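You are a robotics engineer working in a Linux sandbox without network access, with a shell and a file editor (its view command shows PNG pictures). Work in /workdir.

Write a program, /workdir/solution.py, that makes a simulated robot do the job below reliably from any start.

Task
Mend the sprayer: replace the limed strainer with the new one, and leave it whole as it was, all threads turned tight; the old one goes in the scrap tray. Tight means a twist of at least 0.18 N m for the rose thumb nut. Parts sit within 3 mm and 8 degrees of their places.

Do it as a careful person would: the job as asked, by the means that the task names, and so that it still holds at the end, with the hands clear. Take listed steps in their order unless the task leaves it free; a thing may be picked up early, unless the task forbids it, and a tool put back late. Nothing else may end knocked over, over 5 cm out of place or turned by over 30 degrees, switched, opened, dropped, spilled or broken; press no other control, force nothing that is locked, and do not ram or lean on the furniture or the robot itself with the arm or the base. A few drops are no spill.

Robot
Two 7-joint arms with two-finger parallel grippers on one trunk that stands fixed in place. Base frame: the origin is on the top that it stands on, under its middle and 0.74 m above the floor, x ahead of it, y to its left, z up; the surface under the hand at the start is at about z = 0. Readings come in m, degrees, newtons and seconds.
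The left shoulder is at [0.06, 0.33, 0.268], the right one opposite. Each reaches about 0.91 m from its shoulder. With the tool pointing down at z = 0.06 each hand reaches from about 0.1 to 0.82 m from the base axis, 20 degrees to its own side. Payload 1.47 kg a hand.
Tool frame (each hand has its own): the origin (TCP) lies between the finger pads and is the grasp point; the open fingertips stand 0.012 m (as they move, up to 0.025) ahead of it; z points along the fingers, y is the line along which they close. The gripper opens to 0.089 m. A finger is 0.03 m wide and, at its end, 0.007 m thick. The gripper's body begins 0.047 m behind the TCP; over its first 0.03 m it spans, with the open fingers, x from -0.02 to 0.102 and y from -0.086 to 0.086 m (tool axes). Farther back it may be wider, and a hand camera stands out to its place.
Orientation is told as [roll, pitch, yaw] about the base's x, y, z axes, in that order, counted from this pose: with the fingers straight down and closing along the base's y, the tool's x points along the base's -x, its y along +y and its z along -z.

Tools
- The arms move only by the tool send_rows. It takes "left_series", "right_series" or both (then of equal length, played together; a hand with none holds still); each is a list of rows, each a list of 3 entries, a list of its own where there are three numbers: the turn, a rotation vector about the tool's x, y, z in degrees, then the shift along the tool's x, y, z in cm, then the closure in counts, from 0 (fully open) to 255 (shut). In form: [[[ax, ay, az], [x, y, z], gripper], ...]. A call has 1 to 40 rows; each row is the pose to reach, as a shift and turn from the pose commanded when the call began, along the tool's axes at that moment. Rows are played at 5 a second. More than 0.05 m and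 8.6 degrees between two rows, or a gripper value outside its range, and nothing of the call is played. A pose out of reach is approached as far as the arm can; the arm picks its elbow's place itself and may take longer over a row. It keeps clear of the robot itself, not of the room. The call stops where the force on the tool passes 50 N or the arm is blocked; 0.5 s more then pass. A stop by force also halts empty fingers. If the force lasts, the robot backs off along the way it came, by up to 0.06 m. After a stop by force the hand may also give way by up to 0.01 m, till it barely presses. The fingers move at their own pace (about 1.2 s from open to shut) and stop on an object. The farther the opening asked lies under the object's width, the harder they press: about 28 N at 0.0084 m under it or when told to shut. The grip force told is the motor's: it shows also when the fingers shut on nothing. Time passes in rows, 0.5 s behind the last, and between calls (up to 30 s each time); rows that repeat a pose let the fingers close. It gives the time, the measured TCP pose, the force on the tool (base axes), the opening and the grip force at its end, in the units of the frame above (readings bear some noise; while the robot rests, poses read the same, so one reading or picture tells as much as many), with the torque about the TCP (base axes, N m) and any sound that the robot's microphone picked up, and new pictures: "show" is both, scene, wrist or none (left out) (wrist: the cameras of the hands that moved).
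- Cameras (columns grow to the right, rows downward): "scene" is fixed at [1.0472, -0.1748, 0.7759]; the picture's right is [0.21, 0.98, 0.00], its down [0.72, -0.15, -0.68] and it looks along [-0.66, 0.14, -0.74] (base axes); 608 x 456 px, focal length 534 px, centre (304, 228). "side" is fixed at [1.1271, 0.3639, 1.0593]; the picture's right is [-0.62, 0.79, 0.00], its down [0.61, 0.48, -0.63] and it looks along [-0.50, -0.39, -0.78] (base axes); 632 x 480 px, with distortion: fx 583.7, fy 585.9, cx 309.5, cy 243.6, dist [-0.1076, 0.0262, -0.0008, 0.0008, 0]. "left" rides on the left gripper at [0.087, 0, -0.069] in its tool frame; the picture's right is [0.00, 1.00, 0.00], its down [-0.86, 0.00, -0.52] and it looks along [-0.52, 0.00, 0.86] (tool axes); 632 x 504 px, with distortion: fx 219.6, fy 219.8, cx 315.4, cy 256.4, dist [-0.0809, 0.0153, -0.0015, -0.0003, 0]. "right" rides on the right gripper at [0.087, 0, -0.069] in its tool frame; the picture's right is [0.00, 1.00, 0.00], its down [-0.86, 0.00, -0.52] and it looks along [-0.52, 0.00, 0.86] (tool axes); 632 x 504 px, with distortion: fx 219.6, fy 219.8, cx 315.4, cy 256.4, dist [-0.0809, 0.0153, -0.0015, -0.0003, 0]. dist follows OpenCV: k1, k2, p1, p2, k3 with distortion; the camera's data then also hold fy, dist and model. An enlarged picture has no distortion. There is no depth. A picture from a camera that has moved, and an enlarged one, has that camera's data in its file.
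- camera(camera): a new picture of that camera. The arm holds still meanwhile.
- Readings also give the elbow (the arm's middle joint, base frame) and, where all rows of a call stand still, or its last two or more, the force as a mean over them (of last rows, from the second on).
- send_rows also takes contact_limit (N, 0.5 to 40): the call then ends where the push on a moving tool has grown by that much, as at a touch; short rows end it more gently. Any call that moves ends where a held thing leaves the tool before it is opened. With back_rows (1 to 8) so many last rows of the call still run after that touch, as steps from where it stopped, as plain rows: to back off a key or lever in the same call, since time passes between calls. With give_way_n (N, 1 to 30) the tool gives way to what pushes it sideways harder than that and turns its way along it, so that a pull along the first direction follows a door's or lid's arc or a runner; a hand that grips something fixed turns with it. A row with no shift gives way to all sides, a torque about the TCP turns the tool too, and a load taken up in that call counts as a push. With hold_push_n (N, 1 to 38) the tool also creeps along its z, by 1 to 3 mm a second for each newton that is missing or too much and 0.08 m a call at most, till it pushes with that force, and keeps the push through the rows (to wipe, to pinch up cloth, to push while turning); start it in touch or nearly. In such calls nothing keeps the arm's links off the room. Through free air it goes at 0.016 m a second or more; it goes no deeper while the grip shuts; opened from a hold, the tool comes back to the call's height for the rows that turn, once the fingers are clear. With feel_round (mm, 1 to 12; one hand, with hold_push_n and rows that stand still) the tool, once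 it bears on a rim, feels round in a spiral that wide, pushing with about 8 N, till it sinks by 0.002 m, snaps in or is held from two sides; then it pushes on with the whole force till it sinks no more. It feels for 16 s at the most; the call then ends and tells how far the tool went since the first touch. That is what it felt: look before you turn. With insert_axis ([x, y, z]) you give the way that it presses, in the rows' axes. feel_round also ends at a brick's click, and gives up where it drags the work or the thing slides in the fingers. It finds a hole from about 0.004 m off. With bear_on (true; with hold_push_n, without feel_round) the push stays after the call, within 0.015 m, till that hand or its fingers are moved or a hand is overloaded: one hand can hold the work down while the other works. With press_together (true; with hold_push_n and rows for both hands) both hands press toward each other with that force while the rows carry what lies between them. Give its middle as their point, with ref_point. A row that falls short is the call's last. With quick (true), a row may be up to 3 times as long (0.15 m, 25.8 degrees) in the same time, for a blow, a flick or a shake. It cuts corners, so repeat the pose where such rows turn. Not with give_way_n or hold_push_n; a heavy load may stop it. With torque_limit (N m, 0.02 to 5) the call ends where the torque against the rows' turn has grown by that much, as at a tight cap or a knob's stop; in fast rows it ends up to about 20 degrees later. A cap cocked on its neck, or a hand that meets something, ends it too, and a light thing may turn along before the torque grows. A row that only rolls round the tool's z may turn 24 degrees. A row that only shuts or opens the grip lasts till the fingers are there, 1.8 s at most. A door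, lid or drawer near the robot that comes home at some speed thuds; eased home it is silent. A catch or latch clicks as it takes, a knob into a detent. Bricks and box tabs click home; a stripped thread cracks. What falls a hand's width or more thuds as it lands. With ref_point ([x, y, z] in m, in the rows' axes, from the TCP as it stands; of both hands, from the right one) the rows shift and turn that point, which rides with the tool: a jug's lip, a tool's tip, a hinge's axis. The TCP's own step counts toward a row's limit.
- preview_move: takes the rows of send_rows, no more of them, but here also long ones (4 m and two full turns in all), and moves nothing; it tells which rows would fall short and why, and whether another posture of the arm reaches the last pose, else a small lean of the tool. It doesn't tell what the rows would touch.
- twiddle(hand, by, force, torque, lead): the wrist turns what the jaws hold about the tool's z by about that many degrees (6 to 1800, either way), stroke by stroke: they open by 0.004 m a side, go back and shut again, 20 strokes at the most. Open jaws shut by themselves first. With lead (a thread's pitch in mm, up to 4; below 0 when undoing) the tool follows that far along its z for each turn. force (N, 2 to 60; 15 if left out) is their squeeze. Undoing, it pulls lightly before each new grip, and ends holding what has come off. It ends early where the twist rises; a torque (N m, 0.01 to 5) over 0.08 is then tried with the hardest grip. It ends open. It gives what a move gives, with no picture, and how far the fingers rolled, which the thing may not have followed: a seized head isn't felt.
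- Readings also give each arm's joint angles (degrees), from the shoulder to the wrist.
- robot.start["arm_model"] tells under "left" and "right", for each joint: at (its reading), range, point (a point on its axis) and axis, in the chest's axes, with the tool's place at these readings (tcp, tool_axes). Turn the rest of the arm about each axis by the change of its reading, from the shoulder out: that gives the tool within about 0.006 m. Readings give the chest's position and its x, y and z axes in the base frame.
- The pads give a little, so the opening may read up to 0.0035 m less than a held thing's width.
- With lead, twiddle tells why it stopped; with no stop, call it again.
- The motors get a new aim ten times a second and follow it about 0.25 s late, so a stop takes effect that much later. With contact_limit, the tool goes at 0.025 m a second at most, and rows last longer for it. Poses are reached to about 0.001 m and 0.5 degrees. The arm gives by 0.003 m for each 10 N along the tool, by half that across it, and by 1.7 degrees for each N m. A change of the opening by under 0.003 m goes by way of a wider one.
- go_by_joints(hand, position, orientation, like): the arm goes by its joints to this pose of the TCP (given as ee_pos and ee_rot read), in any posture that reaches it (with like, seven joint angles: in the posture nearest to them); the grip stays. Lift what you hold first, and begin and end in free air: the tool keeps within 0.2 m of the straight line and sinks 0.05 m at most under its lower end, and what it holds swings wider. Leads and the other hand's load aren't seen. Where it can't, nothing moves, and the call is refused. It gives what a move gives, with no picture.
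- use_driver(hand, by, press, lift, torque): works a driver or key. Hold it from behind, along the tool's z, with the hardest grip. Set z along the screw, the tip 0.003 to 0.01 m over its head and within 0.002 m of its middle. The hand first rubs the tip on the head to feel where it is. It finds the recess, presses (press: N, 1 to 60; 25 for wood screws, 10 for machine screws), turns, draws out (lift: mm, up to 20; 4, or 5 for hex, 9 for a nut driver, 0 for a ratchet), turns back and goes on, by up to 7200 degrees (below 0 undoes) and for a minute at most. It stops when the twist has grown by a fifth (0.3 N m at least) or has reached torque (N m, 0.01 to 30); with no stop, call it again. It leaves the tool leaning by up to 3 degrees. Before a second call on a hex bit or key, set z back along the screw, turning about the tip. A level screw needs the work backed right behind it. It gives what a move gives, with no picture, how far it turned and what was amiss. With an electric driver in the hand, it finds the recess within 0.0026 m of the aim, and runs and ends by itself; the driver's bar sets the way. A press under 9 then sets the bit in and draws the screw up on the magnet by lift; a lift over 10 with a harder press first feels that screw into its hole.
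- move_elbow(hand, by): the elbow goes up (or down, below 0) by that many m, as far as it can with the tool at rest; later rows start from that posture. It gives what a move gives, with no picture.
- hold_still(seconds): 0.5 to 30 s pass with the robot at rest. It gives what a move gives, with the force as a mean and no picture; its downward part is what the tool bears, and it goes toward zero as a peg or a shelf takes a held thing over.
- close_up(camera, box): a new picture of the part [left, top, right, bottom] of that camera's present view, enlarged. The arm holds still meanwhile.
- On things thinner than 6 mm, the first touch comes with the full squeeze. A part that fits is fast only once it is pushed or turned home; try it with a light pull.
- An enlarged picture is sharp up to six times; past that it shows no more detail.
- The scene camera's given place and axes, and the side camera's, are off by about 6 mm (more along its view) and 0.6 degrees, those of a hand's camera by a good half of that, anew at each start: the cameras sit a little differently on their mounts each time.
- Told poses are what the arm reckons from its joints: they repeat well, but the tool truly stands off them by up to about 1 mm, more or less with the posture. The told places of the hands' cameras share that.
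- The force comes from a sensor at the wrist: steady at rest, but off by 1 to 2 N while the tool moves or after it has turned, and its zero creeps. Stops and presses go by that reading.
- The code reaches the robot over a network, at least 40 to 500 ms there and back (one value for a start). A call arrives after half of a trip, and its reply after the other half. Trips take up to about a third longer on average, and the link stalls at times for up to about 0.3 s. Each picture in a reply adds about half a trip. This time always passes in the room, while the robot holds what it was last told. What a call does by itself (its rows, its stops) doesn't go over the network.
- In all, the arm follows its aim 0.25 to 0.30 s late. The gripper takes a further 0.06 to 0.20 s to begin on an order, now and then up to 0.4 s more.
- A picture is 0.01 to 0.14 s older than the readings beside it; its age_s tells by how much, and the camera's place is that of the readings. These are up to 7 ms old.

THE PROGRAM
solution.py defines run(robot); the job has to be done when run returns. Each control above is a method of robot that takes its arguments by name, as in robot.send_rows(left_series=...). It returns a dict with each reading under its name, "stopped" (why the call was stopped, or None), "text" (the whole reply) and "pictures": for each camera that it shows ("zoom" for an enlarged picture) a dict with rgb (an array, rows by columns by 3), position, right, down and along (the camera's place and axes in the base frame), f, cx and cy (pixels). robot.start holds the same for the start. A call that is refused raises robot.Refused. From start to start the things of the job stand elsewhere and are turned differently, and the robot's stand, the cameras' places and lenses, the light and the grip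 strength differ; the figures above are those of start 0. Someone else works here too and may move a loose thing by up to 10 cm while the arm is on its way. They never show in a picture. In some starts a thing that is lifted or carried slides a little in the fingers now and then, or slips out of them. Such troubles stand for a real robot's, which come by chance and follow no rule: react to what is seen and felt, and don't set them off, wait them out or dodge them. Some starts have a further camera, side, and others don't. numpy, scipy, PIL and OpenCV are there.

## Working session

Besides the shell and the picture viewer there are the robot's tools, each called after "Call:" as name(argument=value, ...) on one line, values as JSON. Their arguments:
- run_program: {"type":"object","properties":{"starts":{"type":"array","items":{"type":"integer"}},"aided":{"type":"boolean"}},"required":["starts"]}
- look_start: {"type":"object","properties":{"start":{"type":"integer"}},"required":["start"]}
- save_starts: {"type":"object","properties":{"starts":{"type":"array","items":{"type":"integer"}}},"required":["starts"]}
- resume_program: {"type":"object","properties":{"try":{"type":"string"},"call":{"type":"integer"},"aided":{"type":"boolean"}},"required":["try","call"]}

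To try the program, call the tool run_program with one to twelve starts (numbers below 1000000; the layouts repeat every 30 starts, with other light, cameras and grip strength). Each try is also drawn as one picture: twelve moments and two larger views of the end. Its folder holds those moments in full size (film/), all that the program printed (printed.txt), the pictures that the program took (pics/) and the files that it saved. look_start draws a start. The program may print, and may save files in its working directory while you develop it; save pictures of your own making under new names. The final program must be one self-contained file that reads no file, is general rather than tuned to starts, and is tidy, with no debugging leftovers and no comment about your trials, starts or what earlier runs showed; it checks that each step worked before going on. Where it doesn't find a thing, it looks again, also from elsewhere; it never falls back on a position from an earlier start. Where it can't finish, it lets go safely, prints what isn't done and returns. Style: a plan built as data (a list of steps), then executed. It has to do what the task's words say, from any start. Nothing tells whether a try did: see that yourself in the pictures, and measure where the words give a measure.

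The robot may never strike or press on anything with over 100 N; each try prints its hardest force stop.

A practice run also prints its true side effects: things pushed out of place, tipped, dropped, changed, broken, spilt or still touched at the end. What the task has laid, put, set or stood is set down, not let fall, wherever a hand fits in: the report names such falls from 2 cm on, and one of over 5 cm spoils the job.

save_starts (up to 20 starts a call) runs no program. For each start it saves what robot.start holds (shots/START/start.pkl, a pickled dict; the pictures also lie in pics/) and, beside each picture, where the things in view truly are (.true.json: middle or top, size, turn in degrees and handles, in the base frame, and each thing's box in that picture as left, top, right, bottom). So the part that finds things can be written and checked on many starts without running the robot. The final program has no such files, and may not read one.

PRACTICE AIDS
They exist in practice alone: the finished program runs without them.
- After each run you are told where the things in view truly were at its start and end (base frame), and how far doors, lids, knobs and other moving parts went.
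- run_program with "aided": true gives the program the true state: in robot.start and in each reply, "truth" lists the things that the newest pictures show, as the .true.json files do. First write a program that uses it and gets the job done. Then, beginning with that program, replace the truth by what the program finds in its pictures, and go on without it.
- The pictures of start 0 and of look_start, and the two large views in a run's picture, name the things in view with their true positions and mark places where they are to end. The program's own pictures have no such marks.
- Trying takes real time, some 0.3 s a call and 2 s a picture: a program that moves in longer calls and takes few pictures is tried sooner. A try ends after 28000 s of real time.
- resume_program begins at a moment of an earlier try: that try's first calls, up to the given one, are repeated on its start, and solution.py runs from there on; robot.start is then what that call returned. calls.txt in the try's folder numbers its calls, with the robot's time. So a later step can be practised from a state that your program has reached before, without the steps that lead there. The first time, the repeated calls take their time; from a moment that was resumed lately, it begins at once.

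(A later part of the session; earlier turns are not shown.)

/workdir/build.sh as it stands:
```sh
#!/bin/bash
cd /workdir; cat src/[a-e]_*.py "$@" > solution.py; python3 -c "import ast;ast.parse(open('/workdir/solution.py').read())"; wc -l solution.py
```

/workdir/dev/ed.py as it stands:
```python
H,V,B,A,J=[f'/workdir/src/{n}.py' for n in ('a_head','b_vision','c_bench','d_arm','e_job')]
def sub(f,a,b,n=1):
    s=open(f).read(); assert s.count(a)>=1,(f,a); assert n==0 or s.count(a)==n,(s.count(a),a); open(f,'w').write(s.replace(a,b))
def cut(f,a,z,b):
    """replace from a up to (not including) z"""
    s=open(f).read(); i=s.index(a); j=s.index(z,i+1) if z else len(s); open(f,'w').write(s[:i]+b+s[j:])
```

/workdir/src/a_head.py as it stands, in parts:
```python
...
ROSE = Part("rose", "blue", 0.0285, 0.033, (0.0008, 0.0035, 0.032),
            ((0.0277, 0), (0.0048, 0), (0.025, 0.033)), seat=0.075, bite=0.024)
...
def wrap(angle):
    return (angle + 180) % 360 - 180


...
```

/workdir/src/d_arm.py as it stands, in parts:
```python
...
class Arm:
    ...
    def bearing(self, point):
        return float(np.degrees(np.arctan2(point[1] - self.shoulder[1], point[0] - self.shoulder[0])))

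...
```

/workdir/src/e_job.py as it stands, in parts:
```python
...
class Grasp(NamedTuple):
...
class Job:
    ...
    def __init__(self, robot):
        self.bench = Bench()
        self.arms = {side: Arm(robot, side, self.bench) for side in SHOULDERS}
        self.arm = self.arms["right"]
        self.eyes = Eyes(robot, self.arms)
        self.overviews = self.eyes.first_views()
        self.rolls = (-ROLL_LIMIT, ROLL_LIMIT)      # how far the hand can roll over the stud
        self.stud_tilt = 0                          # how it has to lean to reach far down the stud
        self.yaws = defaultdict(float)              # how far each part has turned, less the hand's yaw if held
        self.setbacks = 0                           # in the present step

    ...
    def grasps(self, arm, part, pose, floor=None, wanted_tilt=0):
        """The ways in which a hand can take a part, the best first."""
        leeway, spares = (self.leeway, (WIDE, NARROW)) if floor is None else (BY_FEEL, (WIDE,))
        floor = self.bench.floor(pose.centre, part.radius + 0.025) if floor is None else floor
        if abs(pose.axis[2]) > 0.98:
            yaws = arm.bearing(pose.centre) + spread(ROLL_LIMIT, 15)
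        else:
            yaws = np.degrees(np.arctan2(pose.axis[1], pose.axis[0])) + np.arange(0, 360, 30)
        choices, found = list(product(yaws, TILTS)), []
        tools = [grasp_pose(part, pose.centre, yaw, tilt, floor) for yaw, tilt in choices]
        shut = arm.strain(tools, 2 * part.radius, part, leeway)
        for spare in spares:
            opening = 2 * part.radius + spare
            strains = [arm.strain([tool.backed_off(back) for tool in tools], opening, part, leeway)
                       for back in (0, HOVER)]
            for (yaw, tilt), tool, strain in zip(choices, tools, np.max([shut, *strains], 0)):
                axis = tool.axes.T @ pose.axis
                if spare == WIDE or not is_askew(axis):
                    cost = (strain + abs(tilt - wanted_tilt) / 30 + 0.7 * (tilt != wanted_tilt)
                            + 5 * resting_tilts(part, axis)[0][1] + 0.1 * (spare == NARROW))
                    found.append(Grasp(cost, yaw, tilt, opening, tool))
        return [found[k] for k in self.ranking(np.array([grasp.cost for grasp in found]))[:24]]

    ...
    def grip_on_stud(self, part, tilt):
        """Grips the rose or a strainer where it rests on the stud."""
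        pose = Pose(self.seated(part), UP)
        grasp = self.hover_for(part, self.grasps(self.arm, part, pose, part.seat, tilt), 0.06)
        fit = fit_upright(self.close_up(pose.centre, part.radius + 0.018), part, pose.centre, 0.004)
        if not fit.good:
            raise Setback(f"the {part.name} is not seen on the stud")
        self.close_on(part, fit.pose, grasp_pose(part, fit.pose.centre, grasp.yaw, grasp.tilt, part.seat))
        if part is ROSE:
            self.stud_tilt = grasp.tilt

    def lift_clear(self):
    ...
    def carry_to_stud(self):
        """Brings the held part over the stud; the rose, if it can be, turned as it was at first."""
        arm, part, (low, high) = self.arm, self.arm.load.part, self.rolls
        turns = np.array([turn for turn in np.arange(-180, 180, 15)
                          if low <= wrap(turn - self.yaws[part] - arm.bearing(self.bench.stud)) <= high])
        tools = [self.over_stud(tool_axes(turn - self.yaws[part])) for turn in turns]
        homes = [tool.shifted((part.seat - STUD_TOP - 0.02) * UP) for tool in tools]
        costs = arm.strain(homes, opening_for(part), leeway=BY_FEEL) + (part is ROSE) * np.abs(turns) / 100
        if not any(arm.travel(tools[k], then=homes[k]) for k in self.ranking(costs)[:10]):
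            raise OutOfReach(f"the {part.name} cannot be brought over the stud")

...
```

```bash
cd /workdir && W=170 ./lg 023_start94 108 128; echo; W=170 ./lg 023_start94 160 186
```

```text
[108 193.4] fit_resting side thumb nut -> Fit([ .2147 -.1136 .0185] [-1. -.03 -0. ] e=.17 c=.89) 2.5s
[109 193.4] fit_resting scene thumb nut -> Fit([ .2152 -.1288 .0349] [-.01 .88 -.48] e=.23 c=.37) 2.0s
[110 193.4] fit_resting side thumb nut -> Fit([ .3788 1.0199 -.0914] [-.85 0. -.52] e=.40 c=.16) 2.6s
[112 210.1] l 17 [.2992 .2505 .0765] [.1 -.3 -63.5] F [-.9 -2.2 -1.5] Mz .0 w .058 27.9
[112 210.1] TRUTH {spray rose: ([.299 .251 .063] 0 -135.0)}
[113 211.5] l hold [.2993 .2506 .0764] [.2 -.3 -63.5] F [-.8 -2.0 -1.3] Mz .01 w .0576 28.4
[114 211.5] fit_held left rose -> Fit([.2998 .2502 .0615] [-0. -0. 1.] e=.46 c=.96) .2s
[114 211.5] inspect_load -> True ([-.0005 .0002 .0149] [-.0053 0. -1. ]) .2s
[115 214.7] l 7 contact=3 [.2995 .2507 .0459] [.2 -.3 -63.5] F [.0 -.6 .4] Mz -.02 w .0576 27.4 STOP7
[115 214.7] TRUTH {spray rose: ([.299 .251 .032] 1 -135.0)}
[116 216.2] l hold [.2994 .2507 .0459] [.2 -.3 -63.5] F [.1 -.5 .4] Mz -.02 w .0576 28.0
[117 216.2] fit_held left rose -> Fit([.3 .2503 .031 ] [-0. -0. 1.] e=.44 c=.94) .2s
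[117 216.2] inspect_load -> True ([-.0005 .0003 .0149] [-.0053 0. -1. ]) .2s
[118 218.2] l 2 [.2993 .2504 .0766] [.2 -.3 -63.5] F [-.1 .3 -.8] Mz -.01 w .0576 28.2
[118 218.2] TRUTH {spray rose: ([.299 .25 .063] 1 -135.0)}
[118 218.2] ### Setback while trying to lift the rose off and lay it aside: the rose did not come down on its place.
[119 219.7] l hold [.2993 .2504 .0764] [.2 -.3 -63.5] F [.0 .2 -.9] Mz .0 w .0576 28.1
[119 219.7] TRUTH {spray rose: ([.299 .251 .063] 1 -135.0)}
[122 219.7] spot_tray -> True (.252 -.2682 104.0) .7s
[123 219.7] fit_resting side thumb nut -> Fit([ .2147 -.1137 .0185] [-1. -.04 -0. ] e=.15 c=.88) 2.4s
[124 219.7] fit_resting scene thumb nut -> Fit([ .2033 -.1362 .0185] [ .04 1. -0. ] e=.14 c=.55) 2.4s
[125 219.7] fit_resting side thumb nut -> Fit([.31 .2178 .0294] [ 0. -.01 1. ] e=.48 c=.96) 1.5s
[127 235.7] l 23 [.3003 -.03 .0763] [-.2 -.1 -146.2] F [1.3 2.7 -.1] Mz -.01 w .0576 27.7
[127 235.7] TRUTH {spray rose: ([.301 -.03 .063] 1 142.0)}
[128 236.8] l move hand=left by=.3 [.3001 -.0299 .0762] [-.2 -.2 -146.2] F [1.3 3.0 .0] Mz .0 w .0576 27.5 left hand out of reach approached as far as the arm can: row 1
[128 236.8] TRUTH {spray rose: ([.301 -.029 .063] 1 142.0)}

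[160 287.9] l 3 [.2508 -.268 .0825] [.1 .0 -162.3] F [.0 -.1 .3] Mz -.01 w .042 .1
[161 289.4] l hold [.251 -.2681 .0823] [.1 .0 -162.3] F [-.2 -.2 -.1] Mz -.01 w .042 .1
[162 289.4] fit_resting left limed strainer -> Fit([ .251 -.2688 .015 ] [0. 0. 1.] e=.52 c=.51) .1s
[163 289.4] spot_tray -> True (.2575 -.2702 104.0) .5s
[163 289.4] tray_has_moved -> False .5s
[163 289.4] ### Done: put the limed strainer in the scrap tray.
[165 296.2] l 16 [.2422 .1419 .0793] [-.2 .0 -136.0] F [.0 -.5 -.2] Mz -.01 w .042 .1
[165 296.2] hover_for new strainer -> (.0 44.0608 0 .0417 ) .0s
[166 297.6] l hold [.2423 .1419 .0793] [-.2 .0 -136.0] F [.0 -.6 -.2] Mz .0 w .042 .0
[167 297.6] fit_resting left new strainer -> Fit([.2459 .1407 .011 ] [0. 0. 1.] e=.50 c=.91) .1s
[168 300.0] l 1 [.2457 .1414 .0791] [-.2 .0 -136.0] F [-.1 -.6 -.1] Mz .01 w .042 .0
[169 303.3] l 12 contact=4 [.2456 .141 .0287] [-.3 .0 -136.0] F [-.5 .0 -.5] Mz .0 w .042 .0
[169 303.3] TRUTH {new strainer: ([.319 .122 .011] 0 -68.0)}
[170 304.7] l 1 [.2458 .1407 .0288] [-.2 .1 -136.0] F [-.4 .2 -.1] Mz .0 w .014 .1
[171 306.4] l 1 [.2458 .1407 .0288] [-.2 .1 -136.0] F [-.5 .2 .0] Mz .0 w .042 .0
[172 307.9] l 3 [.2452 .1412 .0796] [-.1 .1 -136.0] F [-.2 .2 -.3] Mz -.01 w .042 .2
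[172 307.9] ### Setback while trying to put the new strainer on the stud: the fingers did not get hold of the new strainer.
[173 309.3] l hold [.2453 .141 .0794] [-.2 .0 -136.0] F [-.1 .1 -.2] Mz .0 w .042 .0
[177 309.3] fit_resting left new strainer -> Fit([.3172 .1225 .011 ] [0. 0. 1.] e=.49 c=.89) .1s
[179 313.1] l 3 [.2656 .0967 .1712] [.0 .2 -151.5] F [.0 .3 .0] Mz .0 w .042 .0
[180 314.5] l hold [.2661 .0963 .1715] [.0 .1 -151.4] F [-.2 .2 .1] Mz .0 w .042 .0
[181 314.5] fit_resting left new strainer -> Fit([.3177 .1224 .011 ] [0. 0. 1.] e=.45 c=.96) .1s
[183 317.4] l 4 [.3182 .1225 .0786] [-.3 -.4 -143.8] F [.1 .1 .0] Mz .0 w .042 .1
[183 317.4] hover_for new strainer -> (.0055 36.151 0 .0417 ) .0s
[184 318.8] l hold [.318 .1224 .0788] [-.2 -.3 -143.8] F [.0 .1 .1] Mz -.01 w .042 .0
[185 318.8] fit_resting left new strainer -> Fit([.3185 .1222 .011 ] [0. 0. 1.] e=.48 c=.90) .1s
[186 320.4] l 1 [.3183 .1216 .0787] [.2 .1 -143.8] F [-.6 -.1 -.3] Mz .0 w .042 .0
```

```bash
cd /workdir && for r in 023_start90 023_start94; do grep -h "hover_for rose" runs/$r/log.txt; grep -o "'rolls': \[[^]]*\]" runs/$r/state.txt | tail -1; grep -o "'side': '[a-z]*'" runs/$r/state.txt | tail -1; grep -o "'spray rose': ([^)]*)" runs/$r/log.txt | awk '{print $NF}' | uniq | tr '\n' ' '; echo; done; for r in runs/02[0-3]_*; do echo -n "$(basename $r): "; grep -o "'spray rose': ([^)]*)" $r/log.txt | awk '{print $NF}' | tr -d ')' | sed -n '1p;$p' | tr '\n' ' '; echo; done | awk '{d=($3-$2+540)%360-180; printf "%s %d; ", $1, d}'
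```

```text
[92 147.5] hover_for rose -> (0.0004 174.4385 0 0.075 )  0.0s
[168 243.2] hover_for rose -> (0.0184 154.4536 0 0.075 )  0.0s
'rolls': [-135, 135]
'side': 'right'
-90.0) -110.0) -105.0) 
[96 180.0] hover_for rose -> (0.0001 71.5476 0 0.075 )  0.0s
[207 355.5] hover_for rose -> (0.089 33.7847 0 0.075 )  0.0s
'rolls': [-135, 135]
'side': 'left'
-180.0) 180.0) -135.0) 142.0) 165.0) 
020_start36: 0; 020_start42: -1; 020_start43: 0; 020_start44: -8; 020_start45: -1; 020_start46: -1; 020_start47: -6; 020_start48: 0; 020_start49: 1; 021_start60: 0; 021_start61: 0; 021_start62: 0; 021_start63: -1; 021_start64: 0; 021_start65: -6; 021_start66: -15; 021_start67: 0; 021_start68: 3; 021_start69: 0; 021_start70: 0; 021_start71: -3; 022_start72: 0; 022_start73: 0; 022_start74: 0; 022_start75: -29; 022_start76: -1; 022_start77: 30; 022_start78: 0; 022_start79: 0; 022_start93: 0; 022_start95: 0; 022_start96: -15; 022_start99: 0; 023_start107: 0; 023_start77: 0; 023_start90: -15; 023_start91: 0; 023_start92: 0; 023_start94: -15; 
```

```bash
cd /workdir && for r in 022_start75 022_start96 021_start66 020_start44 020_start47 021_start65; do echo $r; grep -h "hover_for rose\|Setback" runs/$r/log.txt; grep -o "'rolls': \[[^]]*\]" runs/$r/state.txt | tail -1;  grep -o "'spray rose': ([^)]*)" runs/$r/log.txt | awk '{print $NF}' | uniq | tr '\n' ' '; echo; done
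```

```text
022_start75
[82 149.6] ### Setback while trying to undo the thumb nut and lay it aside: the thumb nut left the fingers.
[121 191.2] hover_for rose -> (0.0183 47.5646 0 0.075 )  0.0s
[191 292.2] hover_for rose -> (0.0136 -15.8413 0 0.075 )  0.0s
[201 306.4] ### Setback while trying to put the rose back: the rose left the fingers.
[214 317.9] hover_for rose -> (0.1015 384.2512 0 0.075 )  0.0s
'rolls': [-135, 135]
90.0) 91.0) 80.0) 61.0) 
022_start96
[95 167.8] hover_for rose -> (1.2099 212.39 15 0.075 )  0.0s
[170 273.1] hover_for rose -> (0.011 191.4571 15 0.075 )  0.0s
'rolls': [-135, 135]
0.0) -21.0) -15.0) 
021_start66
[95 196.7] hover_for rose -> (1.2099 212.5098 15 0.075 )  0.0s
[173 328.1] hover_for rose -> (0.0122 191.3649 15 0.075 )  0.0s
'rolls': [-135, 135]
0.0) -21.0) -15.0) 
020_start44
[81 168.4] ### Setback while trying to undo the thumb nut and lay it aside: the thumb nut left the fingers.
[120 219.0] hover_for rose -> (0.0184 118.5776 0 0.075 )  0.0s
[200 357.8] hover_for rose -> (0.001 141.2952 0 0.075 )  0.0s
[232 412.7] ### Setback while trying to put the thumb nut back: the thumb nut left the fingers.
[258 448.6] ### Setback while trying to put the thumb nut back: the fingers did not get hold of the thumb nut.
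'rolls': [-135, 135]
-180.0) 180.0) 172.0) 
020_start47
[95 182.1] hover_for rose -> (0.0001 95.7392 0 0.075 )  0.0s
[191 324.2] hover_for rose -> (0.0001 91.6289 0 0.075 )  0.0s
[217 357.9] hover_for rose -> (0.0001 86.8594 0 0.075 )  0.0s
'rolls': [-135, 135]
135.0) 133.0) 173.0) 170.0) 166.0) 165.0) 129.0) 
021_start65
[94 176.0] hover_for rose -> (0.0003 107.613 0 0.075 )  0.0s
[171 291.9] hover_for rose -> (0.0005 92.7081 0 0.075 )  0.0s
[282 503.9] ### Setback while trying to turn the thumb nut tight: the twist reached only 0.03 N m.
[321 547.1] ### Setback while trying to turn the thumb nut tight: the twist reached only 0.03 N m.
'rolls': [-135, 135]
90.0) 105.0) 89.0) 88.0) 86.0) 84.0) 
```

```bash
cd /workdir && python3 - <<'E'
exec(open('dev/ed.py').read())
sub(J,'''                          if low <= wrap(turn - self.yaws[part] - arm.bearing(self.bench.stud)) <= high])''',
'''                          if low - 9 < wrap(turn - self.yaws[part] - arm.bearing(self.bench.stud)) < high + 9])''')
sub(J,'(part is ROSE) * np.abs(turns) / 100','(part is ROSE) * np.abs(turns) / 30')
sub(J,'''        self.yaws = defaultdict(float) ''','''        self.stud_yaw = 0                           # its yaw when it took the rose off
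        self.yaws = defaultdict(float) ''')
sub(J,'''            self.stud_tilt = grasp.tilt
''','''            self.stud_tilt, self.stud_yaw = grasp.tilt, grasp.yaw
''')
sub(J,'''                    found.append(Grasp(cost, yaw, tilt, opening, tool))''','''                    if part is ROSE and part in self.bench.loose:
                        cost += abs(wrap(yaw - self.yaws[part] - self.stud_yaw)) / 200
                    found.append(Grasp(cost, yaw, tilt, opening, tool))''')
E
awk 'length>120' src/*.py; ./build.sh dev/dbg.py; W=150 ./lg 021_start65 255 325 | grep -v TRUTH | cut -c1-130 | head -90
```

```text
2012 solution.py
[255 473.6] l 1 [.6 .0506 .1369] [-.1 -.1 -102.0] F [.3 .1 -.1] Mz -.02 w .0252 27.7
[256 474.6] l 1 [.6001 .0506 .1369] [-.1 -.1 -108.0] F [-.1 -.5 -.2] Mz -.01 w .0252 27.8
[257 475.7] l 1 [.6001 .0505 .1369] [-.1 -.1 -114.1] F [.2 .4 -.3] Mz .0 w .0252 27.4
[258 476.7] l 1 [.6001 .0505 .1369] [-.1 -.1 -120.0] F [-.2 -.4 .0] Mz -.02 w .0252 27.8
[259 477.7] l 1 [.6002 .0505 .1368] [-.1 -.1 -126.0] F [.2 .1 -.1] Mz .01 w .0252 27.5
[260 478.7] l 1 [.6002 .0505 .1368] [-.1 -.1 -132.0] F [.2 .3 -.3] Mz .01 w .0252 28.1
[261 479.7] l 1 [.6002 .0504 .1368] [-.1 -.1 -138.1] F [-.2 -.3 .2] Mz .01 w .0252 27.8
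[262 481.6] l 1 [.6002 .0504 .1368] [-.1 -.1 -144.2] F [.7 -.2 .1] Mz -.01 w .0252 27.7
[263 482.6] l 1 [.6002 .0504 .1368] [-.1 -.1 -150.2] F [1.1 -1.3 -.9] Mz .01 w .0252 28.0
[264 484.4] l 1 [.6003 .0503 .1368] [-.1 -.1 -156.2] F [.5 -.3 -.2] Mz -.01 w .0252 28.3
[265 485.4] l 1 [.6003 .0503 .1367] [-.1 -.1 -162.0] F [1.0 -1.2 -2.4] Mz .03 w .0252 27.9
[266 486.4] l 1 [.6003 .0503 .1367] [-.1 -.1 -165.1] F [.7 -.6 -2.9] Mz .02 w .0252 28.4
[267 487.6] l 1 [.6003 .0501 .1367] [-.1 -.1 -168.2] F [.6 -.3 -3.3] Mz .02 w .0252 27.7
[268 488.6] l 1 [.6003 .0501 .1367] [-.1 -.1 -171.1] F [.4 -.7 -3.3] Mz .02 w .0252 27.5
[269 489.7] l 1 [.6003 .0501 .1367] [-.1 -.1 -174.1] F [.7 -.7 -3.4] Mz .03 w .0252 28.3
[270 490.7] l 1 [.6003 .0501 .1367] [-.1 -.2 -177.0] F [.8 -.4 -3.1] Mz .02 w .0252 28.0
[271 491.7] l 1 [.6003 .0501 .1367] [-.1 -.2 179.9] F [.6 -.3 -3.7] Mz .02 w .0252 27.9
[272 492.8] l 1 [.6003 .05 .1367] [-.1 -.2 177.0] F [.4 -.5 -3.3] Mz .02 w .0252 27.6
[273 493.8] l 1 [.6003 .05 .1367] [-.1 -.2 173.8] F [.5 -.3 -3.3] Mz .02 w .0252 27.7
[274 494.9] l 1 [.6003 .05 .1367] [-.1 -.2 170.8] F [.3 -.5 -3.4] Mz .03 w .0252 27.5
[275 495.9] l 1 [.6003 .05 .1367] [-.1 -.2 167.9] F [.2 -.8 -3.2] Mz .02 w .0252 27.9
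[276 497.0] l 1 [.6003 .05 .1367] [-.1 -.2 164.9] F [.4 -.2 -3.4] Mz .03 w .0252 27.8
[277 498.0] l 1 [.6002 .0499 .1367] [-.1 -.2 162.0] F [.6 -.1 -3.5] Mz .02 w .0252 27.8
[278 499.1] l 1 [.6002 .0499 .1366] [-.1 -.2 158.9] F [.2 -.6 -3.3] Mz .03 w .0252 27.1
[279 501.3] l 1 [.6002 .0499 .1372] [-.1 -.2 158.9] F [.1 .1 -.2] Mz .01 w .0424 .1
[280 502.5] l 2 [.5999 .0502 .1647] [-.1 -.2 158.9] F [.1 .2 -.2] Mz .0 w .0424 .1
[281 503.9] l hold [.6001 .0502 .1655] [-.1 -.2 158.9] F [.2 .1 -.1] Mz .0 w .0424 .0
[282 503.9] fit_part left thumb nut -> Fit([.6001 .0502 .1191] [0. 0. 1.] e=.47 c=.90) .1s
[282 503.9] nut_height -> .1087 .1s
[282 503.9] ### Setback while trying to turn the thumb nut tight: the twist reached only .03 N m.
[284 505.7] l 1 [.5999 .0499 .1655] [-.1 -.2 152.6] F [-.2 .3 -.2] Mz .01 w .0424 .0
[285 507.0] l hold [.6 .0502 .1655] [-.1 -.2 152.8] F [-.1 .1 -.3] Mz .0 w .0424 .0
[286 507.0] fit_part left thumb nut -> Fit([.6001 .0502 .1193] [0. 0. 1.] e=.46 c=.96) .1s
[286 507.0] nut_height -> .1089 .1s
[287 509.7] l 7 contact=4 [.6003 .0502 .1375] [-.1 -.2 152.8] F [.2 -.3 .3] Mz .0 w .0424 .0
[288 512.1] l 7 [.6001 .0504 .1372] [.1 -.1 -71.8] F [.2 -.2 .0] Mz -.04 w .0352 .0
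[289 513.5] l hold [.6001 .0504 .1376] [.1 -.2 -72.2] F [.2 .0 .1] Mz -.04 w .0352 .0
[290 515.4] l 2 [.5998 .0503 .1376] [.1 -.1 -78.1] F [-.2 -.3 .0] Mz -.03 w .0248 27.8
[291 516.4] l 1 [.5998 .0503 .1376] [.1 -.1 -84.1] F [-.1 -.2 .0] Mz -.04 w .0248 28.4
[292 517.5] l 1 [.5999 .0503 .1376] [.1 -.1 -90.4] F [.2 .1 .2] Mz .0 w .0248 28.0
[293 518.5] l 1 [.5999 .0503 .1376] [.1 -.1 -96.4] F [.1 -.2 .3] Mz -.01 w .0248 28.2
[294 519.5] l 1 [.5999 .0503 .1375] [.1 -.1 -102.2] F [.4 .2 .4] Mz -.01 w .0248 28.1
[295 520.5] l 1 [.6 .0503 .1375] [.1 -.1 -108.3] F [.0 -.3 .0] Mz .01 w .0248 27.8
[296 521.5] l 1 [.6 .0503 .1375] [.1 -.1 -114.2] F [.5 .3 .3] Mz .0 w .0248 27.9
[297 522.5] l 1 [.6 .0503 .1375] [.1 -.1 -120.4] F [-.3 -.4 .3] Mz .0 w .0248 27.8
[298 523.6] l 1 [.6 .0503 .1375] [.1 -.1 -126.4] F [.3 .1 -.1] Mz -.01 w .0248 28.2
[299 524.6] l 1 [.6001 .0502 .1374] [.1 -.1 -132.4] F [.4 -.2 .4] Mz .0 w .0248 27.7
[300 525.6] l 1 [.6001 .0502 .1374] [.1 -.1 -138.3] F [.3 -.4 .3] Mz .0 w .0248 27.9
[301 526.6] l 1 [.6001 .0502 .1374] [.1 -.1 -144.2] F [.4 .1 .2] Mz .01 w .0248 27.9
[302 527.7] l 1 [.6001 .0502 .1374] [.1 -.1 -150.3] F [.0 -.5 .3] Mz .0 w .0248 27.6
[303 528.7] l 1 [.6001 .0502 .1374] [.1 -.1 -156.1] F [.2 .4 .1] Mz .01 w .0248 27.9
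[304 529.7] l 1 [.6001 .0501 .1374] [.2 -.1 -162.3] F [.0 -.1 .4] Mz .03 w .0248 27.6
[305 530.8] l 1 [.6002 .0501 .1374] [.2 -.1 -165.2] F [.2 .1 .4] Mz .01 w .0248 28.3
[306 531.8] l 1 [.6002 .0501 .1373] [.2 -.1 -171.1] F [.0 -.3 .4] Mz .0 w .0248 27.8
[307 532.8] l 1 [.6002 .0501 .1373] [.2 -.1 -177.2] F [.2 .2 .4] Mz .01 w .0248 27.6
[308 533.8] l 1 [.6002 .05 .1373] [.2 -.1 176.9] F [.2 -.2 .1] Mz .0 w .0248 27.8
[309 534.8] l 1 [.6002 .05 .1373] [.2 -.1 171.0] F [.0 -.2 .2] Mz -.01 w .0248 28.0
[310 536.0] l 1 [.6002 .05 .1373] [.2 -.1 164.8] F [.3 .0 .1] Mz .0 w .0248 27.5
[311 537.0] l 1 [.6002 .05 .1373] [.2 -.1 158.9] F [-.1 -.3 .2] Mz -.02 w .0248 27.9
[312 538.0] l 1 [.6002 .0499 .1372] [.2 -.1 152.8] F [.4 .3 .1] Mz .02 w .0248 28.0
[313 539.0] l 1 [.6002 .0499 .1372] [.2 -.1 149.7] F [-.1 -.3 .3] Mz .02 w .0248 28.0
[314 540.0] l 1 [.6001 .0499 .1372] [.2 -.1 146.8] F [.0 -.3 .5] Mz .01 w .0248 27.0
[315 541.0] l 1 [.6001 .0499 .1372] [.2 -.1 140.8] F [.2 .1 .6] Mz .01 w .0248 28.2
[316 542.0] l 1 [.6001 .0498 .1372] [.2 -.1 134.7] F [-.1 -.3 .4] Mz .02 w .0248 28.3
[317 543.0] l 1 [.6001 .0498 .1372] [.2 -.1 131.8] F [.0 .0 .6] Mz .0 w .0248 27.9
[318 544.5] l 1 [.6001 .0498 .1371] [.2 -.1 131.8] F [.1 -.2 .4] Mz -.01 w .0428 .1
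[319 545.7] l 2 [.5998 .0502 .1652] [.2 -.1 131.8] F [.0 .0 -.3] Mz -.01 w .0428 .1
[320 547.1] l hold [.6 .0501 .1652] [.2 -.1 131.8] F [.2 .1 .0] Mz -.01 w .0428 .1
[321 547.1] fit_part left thumb nut -> Fit([.6001 .0502 .1185] [0. 0. 1.] e=.47 c=.97) .1s
[321 547.1] nut_height -> .1081 .1s
[321 547.1] ### Setback while trying to turn the thumb nut tight: the twist reached only .03 N m.
[323 549.2] l 3 [.6003 .0501 .1662] [.1 .1 152.5] F [.1 .0 .2] Mz .0 w .0428 .0
[324 550.6] l hold [.6003 .0502 .166] [.1 .1 152.4] F [.3 -.2 .2] Mz .0 w .0428 .1
[325 550.6] fit_part left thumb nut -> Fit([.6001 .0503 .1184] [0. 0. 1.] e=.48 c=.96) .1s
[325 550.6] nut_height -> .108 .1s
```

Call:
run_program(starts=[120,124,126,105,97,98,100,101,102,103], aided=true)

```text
start 120: the program ran to its end; ended at 420 s after 260 calls; force stops 0; side effects: none; picture: runs/024_start120/film.png
truly, at the start (base frame, m): new strainer middle [0.265, 0.057, 0.011], turned 170.0 degrees; spray rose middle [0.4, -0.05, 0.092], turned -90.0 degrees; rose thumb nut middle [0.4, -0.05, 0.116], turned -90.0 degrees; gun scrap top [0.675, -0.04, 0.004], turned -4.0 degrees; leaflet middle [0.544, 0.205, 0.133], turned 13.0 degrees
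truly, at the end (base frame, m): new strainer middle [0.399, -0.05, 0.092], turned 155.0 degrees; spray rose middle [0.4, -0.05, 0.092], turned -90.0 degrees; rose thumb nut middle [0.4, -0.05, 0.116], turned 163.0 degrees; limed strainer middle [0.676, -0.031, 0.015], turned -149.0 degrees; gun scrap top [0.675, -0.04, 0.004], turned -4.0 degrees; leaflet middle [0.544, 0.205, 0.133], turned 13.0 degrees; scrap tray middle [0.675, -0.04, 0.014], turned -4.0 degrees
The thumb nut is down on the rose, turned to 0.24 N m.
cpu 19

start 124: the program ran to its end; ended at 456 s after 309 calls; force stops 0; side effects: none; picture: runs/024_start124/film.png
truly, at the start (base frame, m): new strainer middle [0.246, 0.141, 0.011], turned -67.0 degrees; spray rose middle [0.2, 0.05, 0.092], turned -180.0 degrees; rose thumb nut middle [0.2, 0.05, 0.116], turned -180.0 degrees; gun scrap top [0.254, -0.271, 0.004], turned -76.0 degrees; leaflet middle [0.496, 0.052, 0.133], turned -100.0 degrees; scrap tray middle [0.254, -0.271, 0.014], turned -76.0 degrees
truly, at the end (base frame, m): 
Setback while trying to put the new strainer on the stud: the new strainer left the fingers.
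The thumb nut is down on the rose, turned to 0.27 N m.
cpu 21

start 126: the program ran to its end; ended at 419 s after 259 calls; force stops 0; side effects: none; picture: runs/024_start126/film.png
truly, at the start (base frame, m): new strainer middle [0.214, -0.248, 0.011], turned 89.0 degrees; spray rose middle [0.1, -0.15, 0.092], turned 0.0 degrees; rose thumb nut middle [0.1, -0.15, 0.116], turned 0.0 degrees; gun scrap top [0.189, 0.155, 0.004], turned 118.0 degrees
truly, at the end (base frame, m): new strainer middle [0.1, -0.15, 0.092], turned 134.0 degrees; spray rose middle [0.1, -0.151, 0.092], turned -1.0 degrees; rose thumb nut middle [0.1, -0.15, 0.116], turned -110.0 degrees; limed strainer middle [0.188, 0.154, 0.015], turned -13.0 degrees; gun scrap top [0.189, 0.155, 0.004], turned 118.0 degrees; leaflet middle [-0.217, -0.073, 0.133], turned 74.0 degrees; scrap tray middle [0.189, 0.155, 0.014], turned 118.0 degrees
The thumb nut is down on the rose, turned to 0.27 N m.
cpu 18

start 105: the program ran to its end; ended at 460 s after 282 calls; force stops 0; side effects: none; picture: runs/024_start105/film.png
truly, at the start (base frame, m): new strainer middle [0.808, 0.094, 0.011], turned -32.0 degrees; spray rose middle [0.6, 0.05, 0.092], turned 90.0 degrees; rose thumb nut middle [0.6, 0.05, 0.116], turned 90.0 degrees; gun scrap top [0.28, -0.026, 0.004], turned -153.0 degrees; leaflet middle [0.61, -0.218, 0.133], turned -164.0 degrees; scrap tray middle [0.28, -0.026, 0.014], turned -153.0 degrees
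truly, at the end (base frame, m): new strainer middle [0.6, 0.05, 0.092], turned -2.0 degrees; spray rose middle [0.6, 0.05, 0.092], turned 90.0 degrees; rose thumb nut middle [0.6, 0.05, 0.116], turned -12.0 degrees; limed strainer middle [0.281, -0.03, 0.015], turned -75.0 degrees; gun scrap top [0.28, -0.026, 0.004], turned -153.0 degrees; leaflet middle [0.61, -0.218, 0.133], turned -164.0 degrees; scrap tray middle [0.28, -0.026, 0.014], turned -153.0 degrees
The thumb nut is down on the rose, turned to 0.28 N m.
cpu 21

start 97: the program ran to its end; ended at 543 s after 287 calls; force stops 0; side effects: none; picture: runs/024_start97/film.png
truly, at the start (base frame, m): new strainer middle [0.69, 0.082, 0.011], turned 128.0 degrees; spray rose middle [0.6, 0.05, 0.092], turned 90.0 degrees; rose thumb nut middle [0.6, 0.05, 0.116], turned 90.0 degrees; gun scrap top [0.274, 0.137, 0.004], turned 177.0 degrees; scrap tray middle [0.274, 0.137, 0.014], turned 177.0 degrees; leaflet middle [0.645, -0.181, 0.133], turned 175.0 degrees
truly, at the end (base frame, m): new strainer middle [0.601, 0.051, 0.092], turned 127.0 degrees; spray rose middle [0.599, 0.051, 0.092], turned -122.0 degrees; rose thumb nut middle [0.6, 0.05, 0.116], turned -11.0 degrees; limed strainer middle [0.274, 0.143, 0.015], turned 78.0 degrees; gun scrap top [0.274, 0.137, 0.004], turned 177.0 degrees; leaflet middle [0.645, -0.181, 0.133], turned 175.0 degrees; scrap tray middle [0.274, 0.137, 0.014], turned 177.0 degrees
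Setback while trying to put the rose back: the rose left the fingers.
The thumb nut is down on the rose, turned to 0.26 N m.
cpu 20

start 98: the program ran to its end; ended at 418 s after 271 calls; force stops 0; side effects: none; picture: runs/024_start98/film.png
truly, at the start (base frame, m): new strainer middle [0.259, -0.038, 0.011], turned 50.0 degrees; spray rose middle [0.177, -0.106, 0.092], turned -135.0 degrees; rose thumb nut middle [0.177, -0.106, 0.116], turned -135.0 degrees; gun scrap top [0.341, -0.348, 0.004], turned -57.0 degrees; leaflet middle [0.431, 0.018, 0.133], turned -53.0 degrees; scrap tray middle [0.341, -0.348, 0.014], turned -57.0 degrees
truly, at the end (base frame, m): new strainer middle [0.177, -0.105, 0.092], turned 50.0 degrees; spray rose middle [0.177, -0.106, 0.092], turned -135.0 degrees; rose thumb nut middle [0.177, -0.106, 0.116], turned 36.0 degrees; limed strainer middle [0.341, -0.347, 0.015], turned 122.0 degrees; gun scrap top [0.341, -0.348, 0.004], turned -57.0 degrees; leaflet middle [0.431, 0.018, 0.133], turned -53.0 degrees; scrap tray middle [0.341, -0.348, 0.014], turned -57.0 degrees
The thumb nut is down on the rose, turned to 0.37 N m.
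cpu 18

start 100: the program ran to its end; ended at 455 s after 283 calls; force stops 0; side effects: none; picture: runs/024_start100/film.png
truly, at the start (base frame, m): new strainer middle [0.664, 0.224, 0.011], turned 55.0 degrees; spray rose middle [0.5, 0.05, 0.092], turned 90.0 degrees; rose thumb nut middle [0.5, 0.05, 0.116], turned 90.0 degrees; gun scrap top [0.183, 0.131, 0.004], turned -180.0 degrees; leaflet middle [0.574, -0.139, 0.133], turned -168.0 degrees; scrap tray middle [0.183, 0.131, 0.014], turned -180.0 degrees
truly, at the end (base frame, m): new strainer middle [0.501, 0.05, 0.092], turned 39.0 degrees; spray rose middle [0.5, 0.051, 0.092], turned -163.0 degrees; rose thumb nut middle [0.5, 0.05, 0.116], turned -28.0 degrees; limed strainer middle [0.182, 0.134, 0.015], turned 63.0 degrees; gun scrap top [0.183, 0.131, 0.004], turned -180.0 degrees; leaflet middle [0.574, -0.139, 0.133], turned -168.0 degrees
Setback while trying to put the rose back: the rose left the fingers.
The thumb nut is down on the rose, turned to 0.27 N m.
cpu 22

start 101: the program ran to its end; ended at 434 s after 274 calls; force stops 0; side effects: none; picture: runs/024_start101/film.png
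truly, at the start (base frame, m): new strainer middle [0.706, 0.039, 0.011], turned -180.0 degrees; spray rose middle [0.6, 0.05, 0.092], turned 90.0 degrees; rose thumb nut middle [0.6, 0.05, 0.116], turned 90.0 degrees; gun scrap top [0.25, -0.049, 0.004], turned 150.0 degrees; scrap tray middle [0.25, -0.049, 0.014], turned 150.0 degrees; leaflet middle [0.636, -0.143, 0.133], turned 169.0 degrees
truly, at the end (base frame, m): new strainer middle [0.599, 0.05, 0.092], turned -177.0 degrees; spray rose middle [0.6, 0.051, 0.092], turned 93.0 degrees; rose thumb nut middle [0.6, 0.05, 0.116], turned -10.0 degrees; limed strainer middle [0.252, -0.045, 0.015], turned 55.0 degrees; gun scrap top [0.25, -0.049, 0.004], turned 150.0 degrees; leaflet middle [0.636, -0.143, 0.133], turned 169.0 degrees
The thumb nut is down on the rose, turned to 0.26 N m.
cpu 20

start 102: the program ran to its end; ended at 480 s after 272 calls; force stops 0; side effects: none; picture: runs/024_start102/film.png
truly, at the start (base frame, m): new strainer middle [0.384, -0.021, 0.011], turned 175.0 degrees; spray rose middle [0.5, -0.05, 0.092], turned -90.0 degrees; rose thumb nut middle [0.5, -0.05, 0.116], turned -90.0 degrees; gun scrap top [0.727, -0.18, 0.004], turned 0.0 degrees; leaflet middle [0.649, 0.192, 0.133], turned -3.0 degrees
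truly, at the end (base frame, m): new strainer middle [0.5, -0.049, 0.092], turned 160.0 degrees; spray rose middle [0.5, -0.049, 0.092], turned -91.0 degrees; rose thumb nut middle [0.5, -0.05, 0.116], turned 152.0 degrees; limed strainer middle [0.723, -0.171, 0.015], turned -177.0 degrees; gun scrap top [0.727, -0.18, 0.004], turned 0.0 degrees; leaflet middle [0.649, 0.192, 0.133], turned -3.0 degrees; scrap tray middle [0.727, -0.18, 0.014], turned 0.0 degrees
Setback while trying to put the thumb nut back: the fingers did not get hold of the thumb nut.
The thumb nut is down on the rose, turned to 0.26 N m.
cpu 19

start 103: the program ran to its end; ended at 457 s after 254 calls; force stops 0; side effects: none; picture: runs/024_start103/film.png
truly, at the start (base frame, m): new strainer middle [0.332, -0.083, 0.011], turned 168.0 degrees; spray rose middle [0.25, -0.1, 0.092], turned -180.0 degrees; rose thumb nut middle [0.25, -0.1, 0.116], turned -180.0 degrees; gun scrap top [0.195, -0.373, 0.004], turned -80.0 degrees; leaflet middle [0.55, -0.095, 0.133], turned -73.0 degrees
truly, at the end (base frame, m): new strainer middle [0.249, -0.1, 0.092], turned 173.0 degrees; spray rose middle [0.25, -0.1, 0.092], turned 180.0 degrees; rose thumb nut middle [0.25, -0.1, 0.116], turned 65.0 degrees; limed strainer middle [0.196, -0.377, 0.015], turned 97.0 degrees; gun scrap top [0.195, -0.373, 0.004], turned -80.0 degrees; leaflet middle [0.55, -0.095, 0.133], turned -73.0 degrees; scrap tray middle [0.195, -0.373, 0.014], turned -80.0 degrees
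The thumb nut is down on the rose, turned to 0.27 N m.
cpu 20
```

```bash
cd /workdir && for s in 124 97 100; do echo $s; for n in 'spray rose' 'new strainer' 'limed strainer' 'rose thumb nut'; do grep -o "'$n': ([^)]*)" runs/024_start$s/log.txt | tail -1; done; done; grep -n "TRUTH.*spray rose\|###" runs/024_start97/log.txt | cut -c1-150 | tail -32
```

```text
124
'spray rose': ([0.32, 0.09, 0.017], 0, -159.0)
'new strainer': ([0.2, 0.05, 0.092], 180, -57.0)
'limed strainer': ([0.265, -0.274, 0.015], 0, 124.0)
'rose thumb nut': ([0.32, 0.209, 0.008], 0, 126.0)
97
'spray rose': ([0.599, 0.051, 0.092], 0, -122.0)
'new strainer': ([0.601, 0.051, 0.092], 0, 127.0)
'limed strainer': ([0.274, 0.143, 0.015], 0, 78.0)
'rose thumb nut': ([0.6, 0.05, 0.116], 0, -11.0)
100
'spray rose': ([0.5, 0.051, 0.092], 0, -163.0)
'new strainer': ([0.501, 0.05, 0.092], 0, 39.0)
'limed strainer': ([0.182, 0.134, 0.015], 0, 63.0)
'rose thumb nut': ([0.5, 0.05, 0.116], 0, -28.0)
1:[1 0]      TRUTH {'new strainer': ([0.69, 0.082, 0.011], 0, 128.0), 'spray rose': ([0.6, 0.05, 0.092], 0, 90.0), 'rose thumb nut': ([0.6, 0.05, 0.11
10:[2 0] ### Done: find the things on the bench.
16:[12 19.1] ### Done: bring a hand over the sprayer.
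37:[32 47.9] ### Done: measure the sprayer.
115:[92 185.5] ### Done: undo the thumb nut and lay it aside.
125:[101 202.8]      TRUTH {'spray rose': ([0.6, 0.05, 0.159], 0, 90.0)}
131:[108 212.6]      TRUTH {'spray rose': ([0.479, 0.211, 0.063], 0, 101.0)}
137:[112 218.6]      TRUTH {'spray rose': ([0.479, 0.211, 0.03], 0, 101.0)}
139:[113 221.3]      TRUTH {'spray rose': ([0.48, 0.212, 0.017], 0, 101.0)}
147:[119 228.1] ### Done: lift the rose off and lay it aside.
187:[148 274.4] ### Done: put the limed strainer in the scrap tray.
221:[171 316.2] ### Done: put the new strainer on the stud.
231:[180 331.7]      TRUTH {'spray rose': ([0.48, 0.212, 0.047], 0, 101.0)}
236:[184 337.9]      TRUTH {'spray rose': ([0.563, 0.157, 0.017], 0, 100.0), 'rose thumb nut': ([0.613, 0.201, 0.008], 0, 17.0)}
237:[184 337.9] ### Setback while trying to put the rose back: the rose left the fingers.
254:[204 364.0]      TRUTH {'spray rose': ([0.563, 0.157, 0.046], 0, 100.0)}
259:[208 374.6]      TRUTH {'spray rose': ([0.599, 0.051, 0.159], 0, -122.0)}
261:[209 375.8]      TRUTH {'spray rose': ([0.599, 0.05, 0.16], 0, -122.0)}
266:[212 379.3]      TRUTH {'spray rose': ([0.599, 0.051, 0.151], 0, -122.0)}
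268:[213 385.8]      TRUTH {'spray rose': ([0.599, 0.051, 0.092], 0, -122.0)}
276:[217 390.7] ### Done: put the rose back.
311:[242 427.4] ### Done: put the thumb nut back.
349:[269 514.2] ### Done: run the thumb nut down its thread.
370:[284 537.9] ### The thumb nut is down on the rose, turned to 0.26 N m.
371:[284 537.9] ### Done: turn the thumb nut tight.
374:[287 542.3] ### Done: take the hand clear.
375:[287 542.3] ### cpu 20
```

View /workdir/runs/024_start124/film.png

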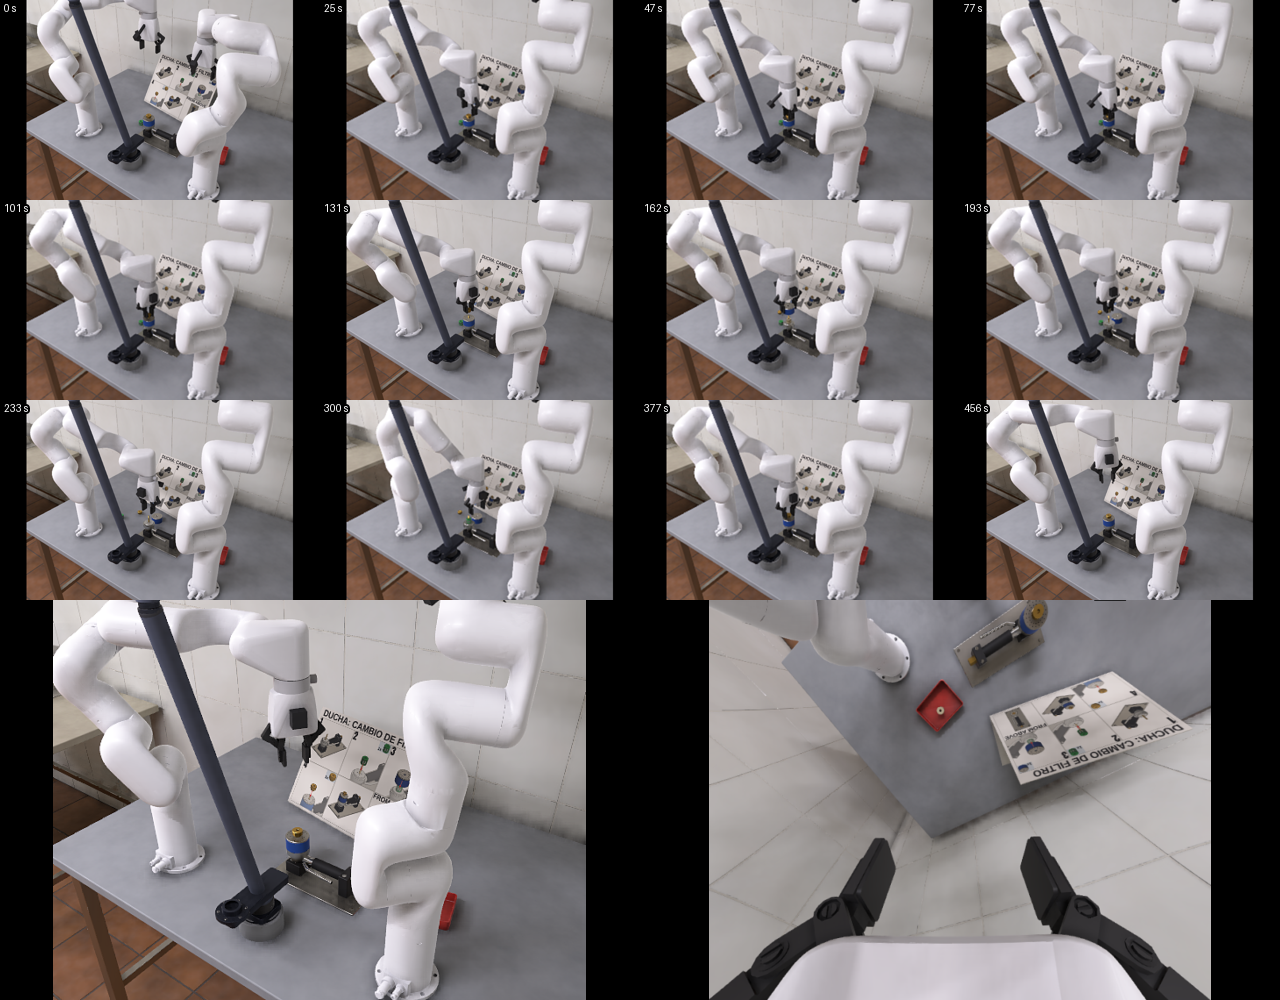

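```bash
cd /workdir && grep  "TRUTH\|###" runs/024_start124/log.txt | cut -c1-170 | tail -32; echo; for r in runs/0[12]*_start*; do [ -f $r/log.txt ] && { l=$(grep -o "'new strainer': ([^)]*)" $r/log.txt | tail -1); echo "$l" | grep -q "0.09[0-9]\], 1[0-9][0-9]," && echo "$r $l $(grep -o "'rose thumb nut': ([^)]*)" $r/log.txt | tail -1)"; }; done
```

```text
[129 189.0]      TRUTH {'limed strainer': ([0.2, 0.05, 0.092], 0, 180.0)}
[130 192.1]      TRUTH {'limed strainer': ([0.2, 0.05, 0.155], 0, 180.0)}
[131 193.3]      TRUTH {'limed strainer': ([0.2, 0.05, 0.154], 0, 180.0)}
[134 198.6]      TRUTH {'limed strainer': ([0.265, -0.274, 0.064], 1, 125.0)}
[135 199.6]      TRUTH {'limed strainer': ([0.265, -0.274, 0.065], 1, 125.0)}
[139 204.1]      TRUTH {'limed strainer': ([0.265, -0.274, 0.029], 1, 125.0)}
[140 206.6]      TRUTH {'limed strainer': ([0.265, -0.274, 0.015], 1, 125.0)}
[143 209.4]      TRUTH {'limed strainer': ([0.265, -0.274, 0.015], 0, 124.0)}
[147 211.7] ### Done: put the limed strainer in the scrap tray.
[155 225.3]      TRUTH {'new strainer': ([0.246, 0.14, 0.042], 0, -67.0)}
[156 226.4]      TRUTH {'new strainer': ([0.246, 0.14, 0.041], 0, -67.0)}
[159 229.8]      TRUTH {'new strainer': ([0.229, 0.264, 0.011], 180, -71.0)}
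[159 229.8] ### Setback while trying to put the new strainer on the stud: the new strainer left the fingers.
[181 254.1]      TRUTH {'new strainer': ([0.229, 0.264, 0.041], 180, -71.0)}
[188 259.6]      TRUTH {'new strainer': ([0.242, 0.17, 0.057], 180, -24.0)}
[191 263.1]      TRUTH {'new strainer': ([0.242, 0.171, 0.024], 180, -24.0)}
[192 265.5]      TRUTH {'new strainer': ([0.242, 0.171, 0.011], 180, -24.0)}
[203 277.2]      TRUTH {'new strainer': ([0.242, 0.17, 0.011], 180, -23.0)}
[204 279.2]      TRUTH {'new strainer': ([0.242, 0.17, 0.041], 180, -23.0)}
[208 284.0]      TRUTH {'new strainer': ([0.199, 0.049, 0.153], 180, -57.0)}
[209 284.8]      TRUTH {'new strainer': ([0.199, 0.05, 0.152], 180, -57.0)}
[210 286.0]      TRUTH {'new strainer': ([0.2, 0.05, 0.152], 180, -57.0)}
[212 287.1]      TRUTH {'new strainer': ([0.2, 0.05, 0.144], 180, -57.0)}
[213 292.5]      TRUTH {'new strainer': ([0.2, 0.05, 0.092], 180, -57.0)}
[217 296.0] ### Done: put the new strainer on the stud.
[239 325.7] ### Done: put the rose back.
[264 359.4] ### Done: put the thumb nut back.
[291 435.9] ### Done: run the thumb nut down its thread.
[307 454.3] ### The thumb nut is down on the rose, turned to 0.27 N m.
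[307 454.3] ### Done: turn the thumb nut tight.
[309 456.1] ### Done: take the hand clear.
[309 456.1] ### cpu 21

runs/024_start124 'new strainer': ([0.2, 0.05, 0.092], 180, -57.0) 'rose thumb nut': ([0.32, 0.209, 0.008], 0, 126.0)
```

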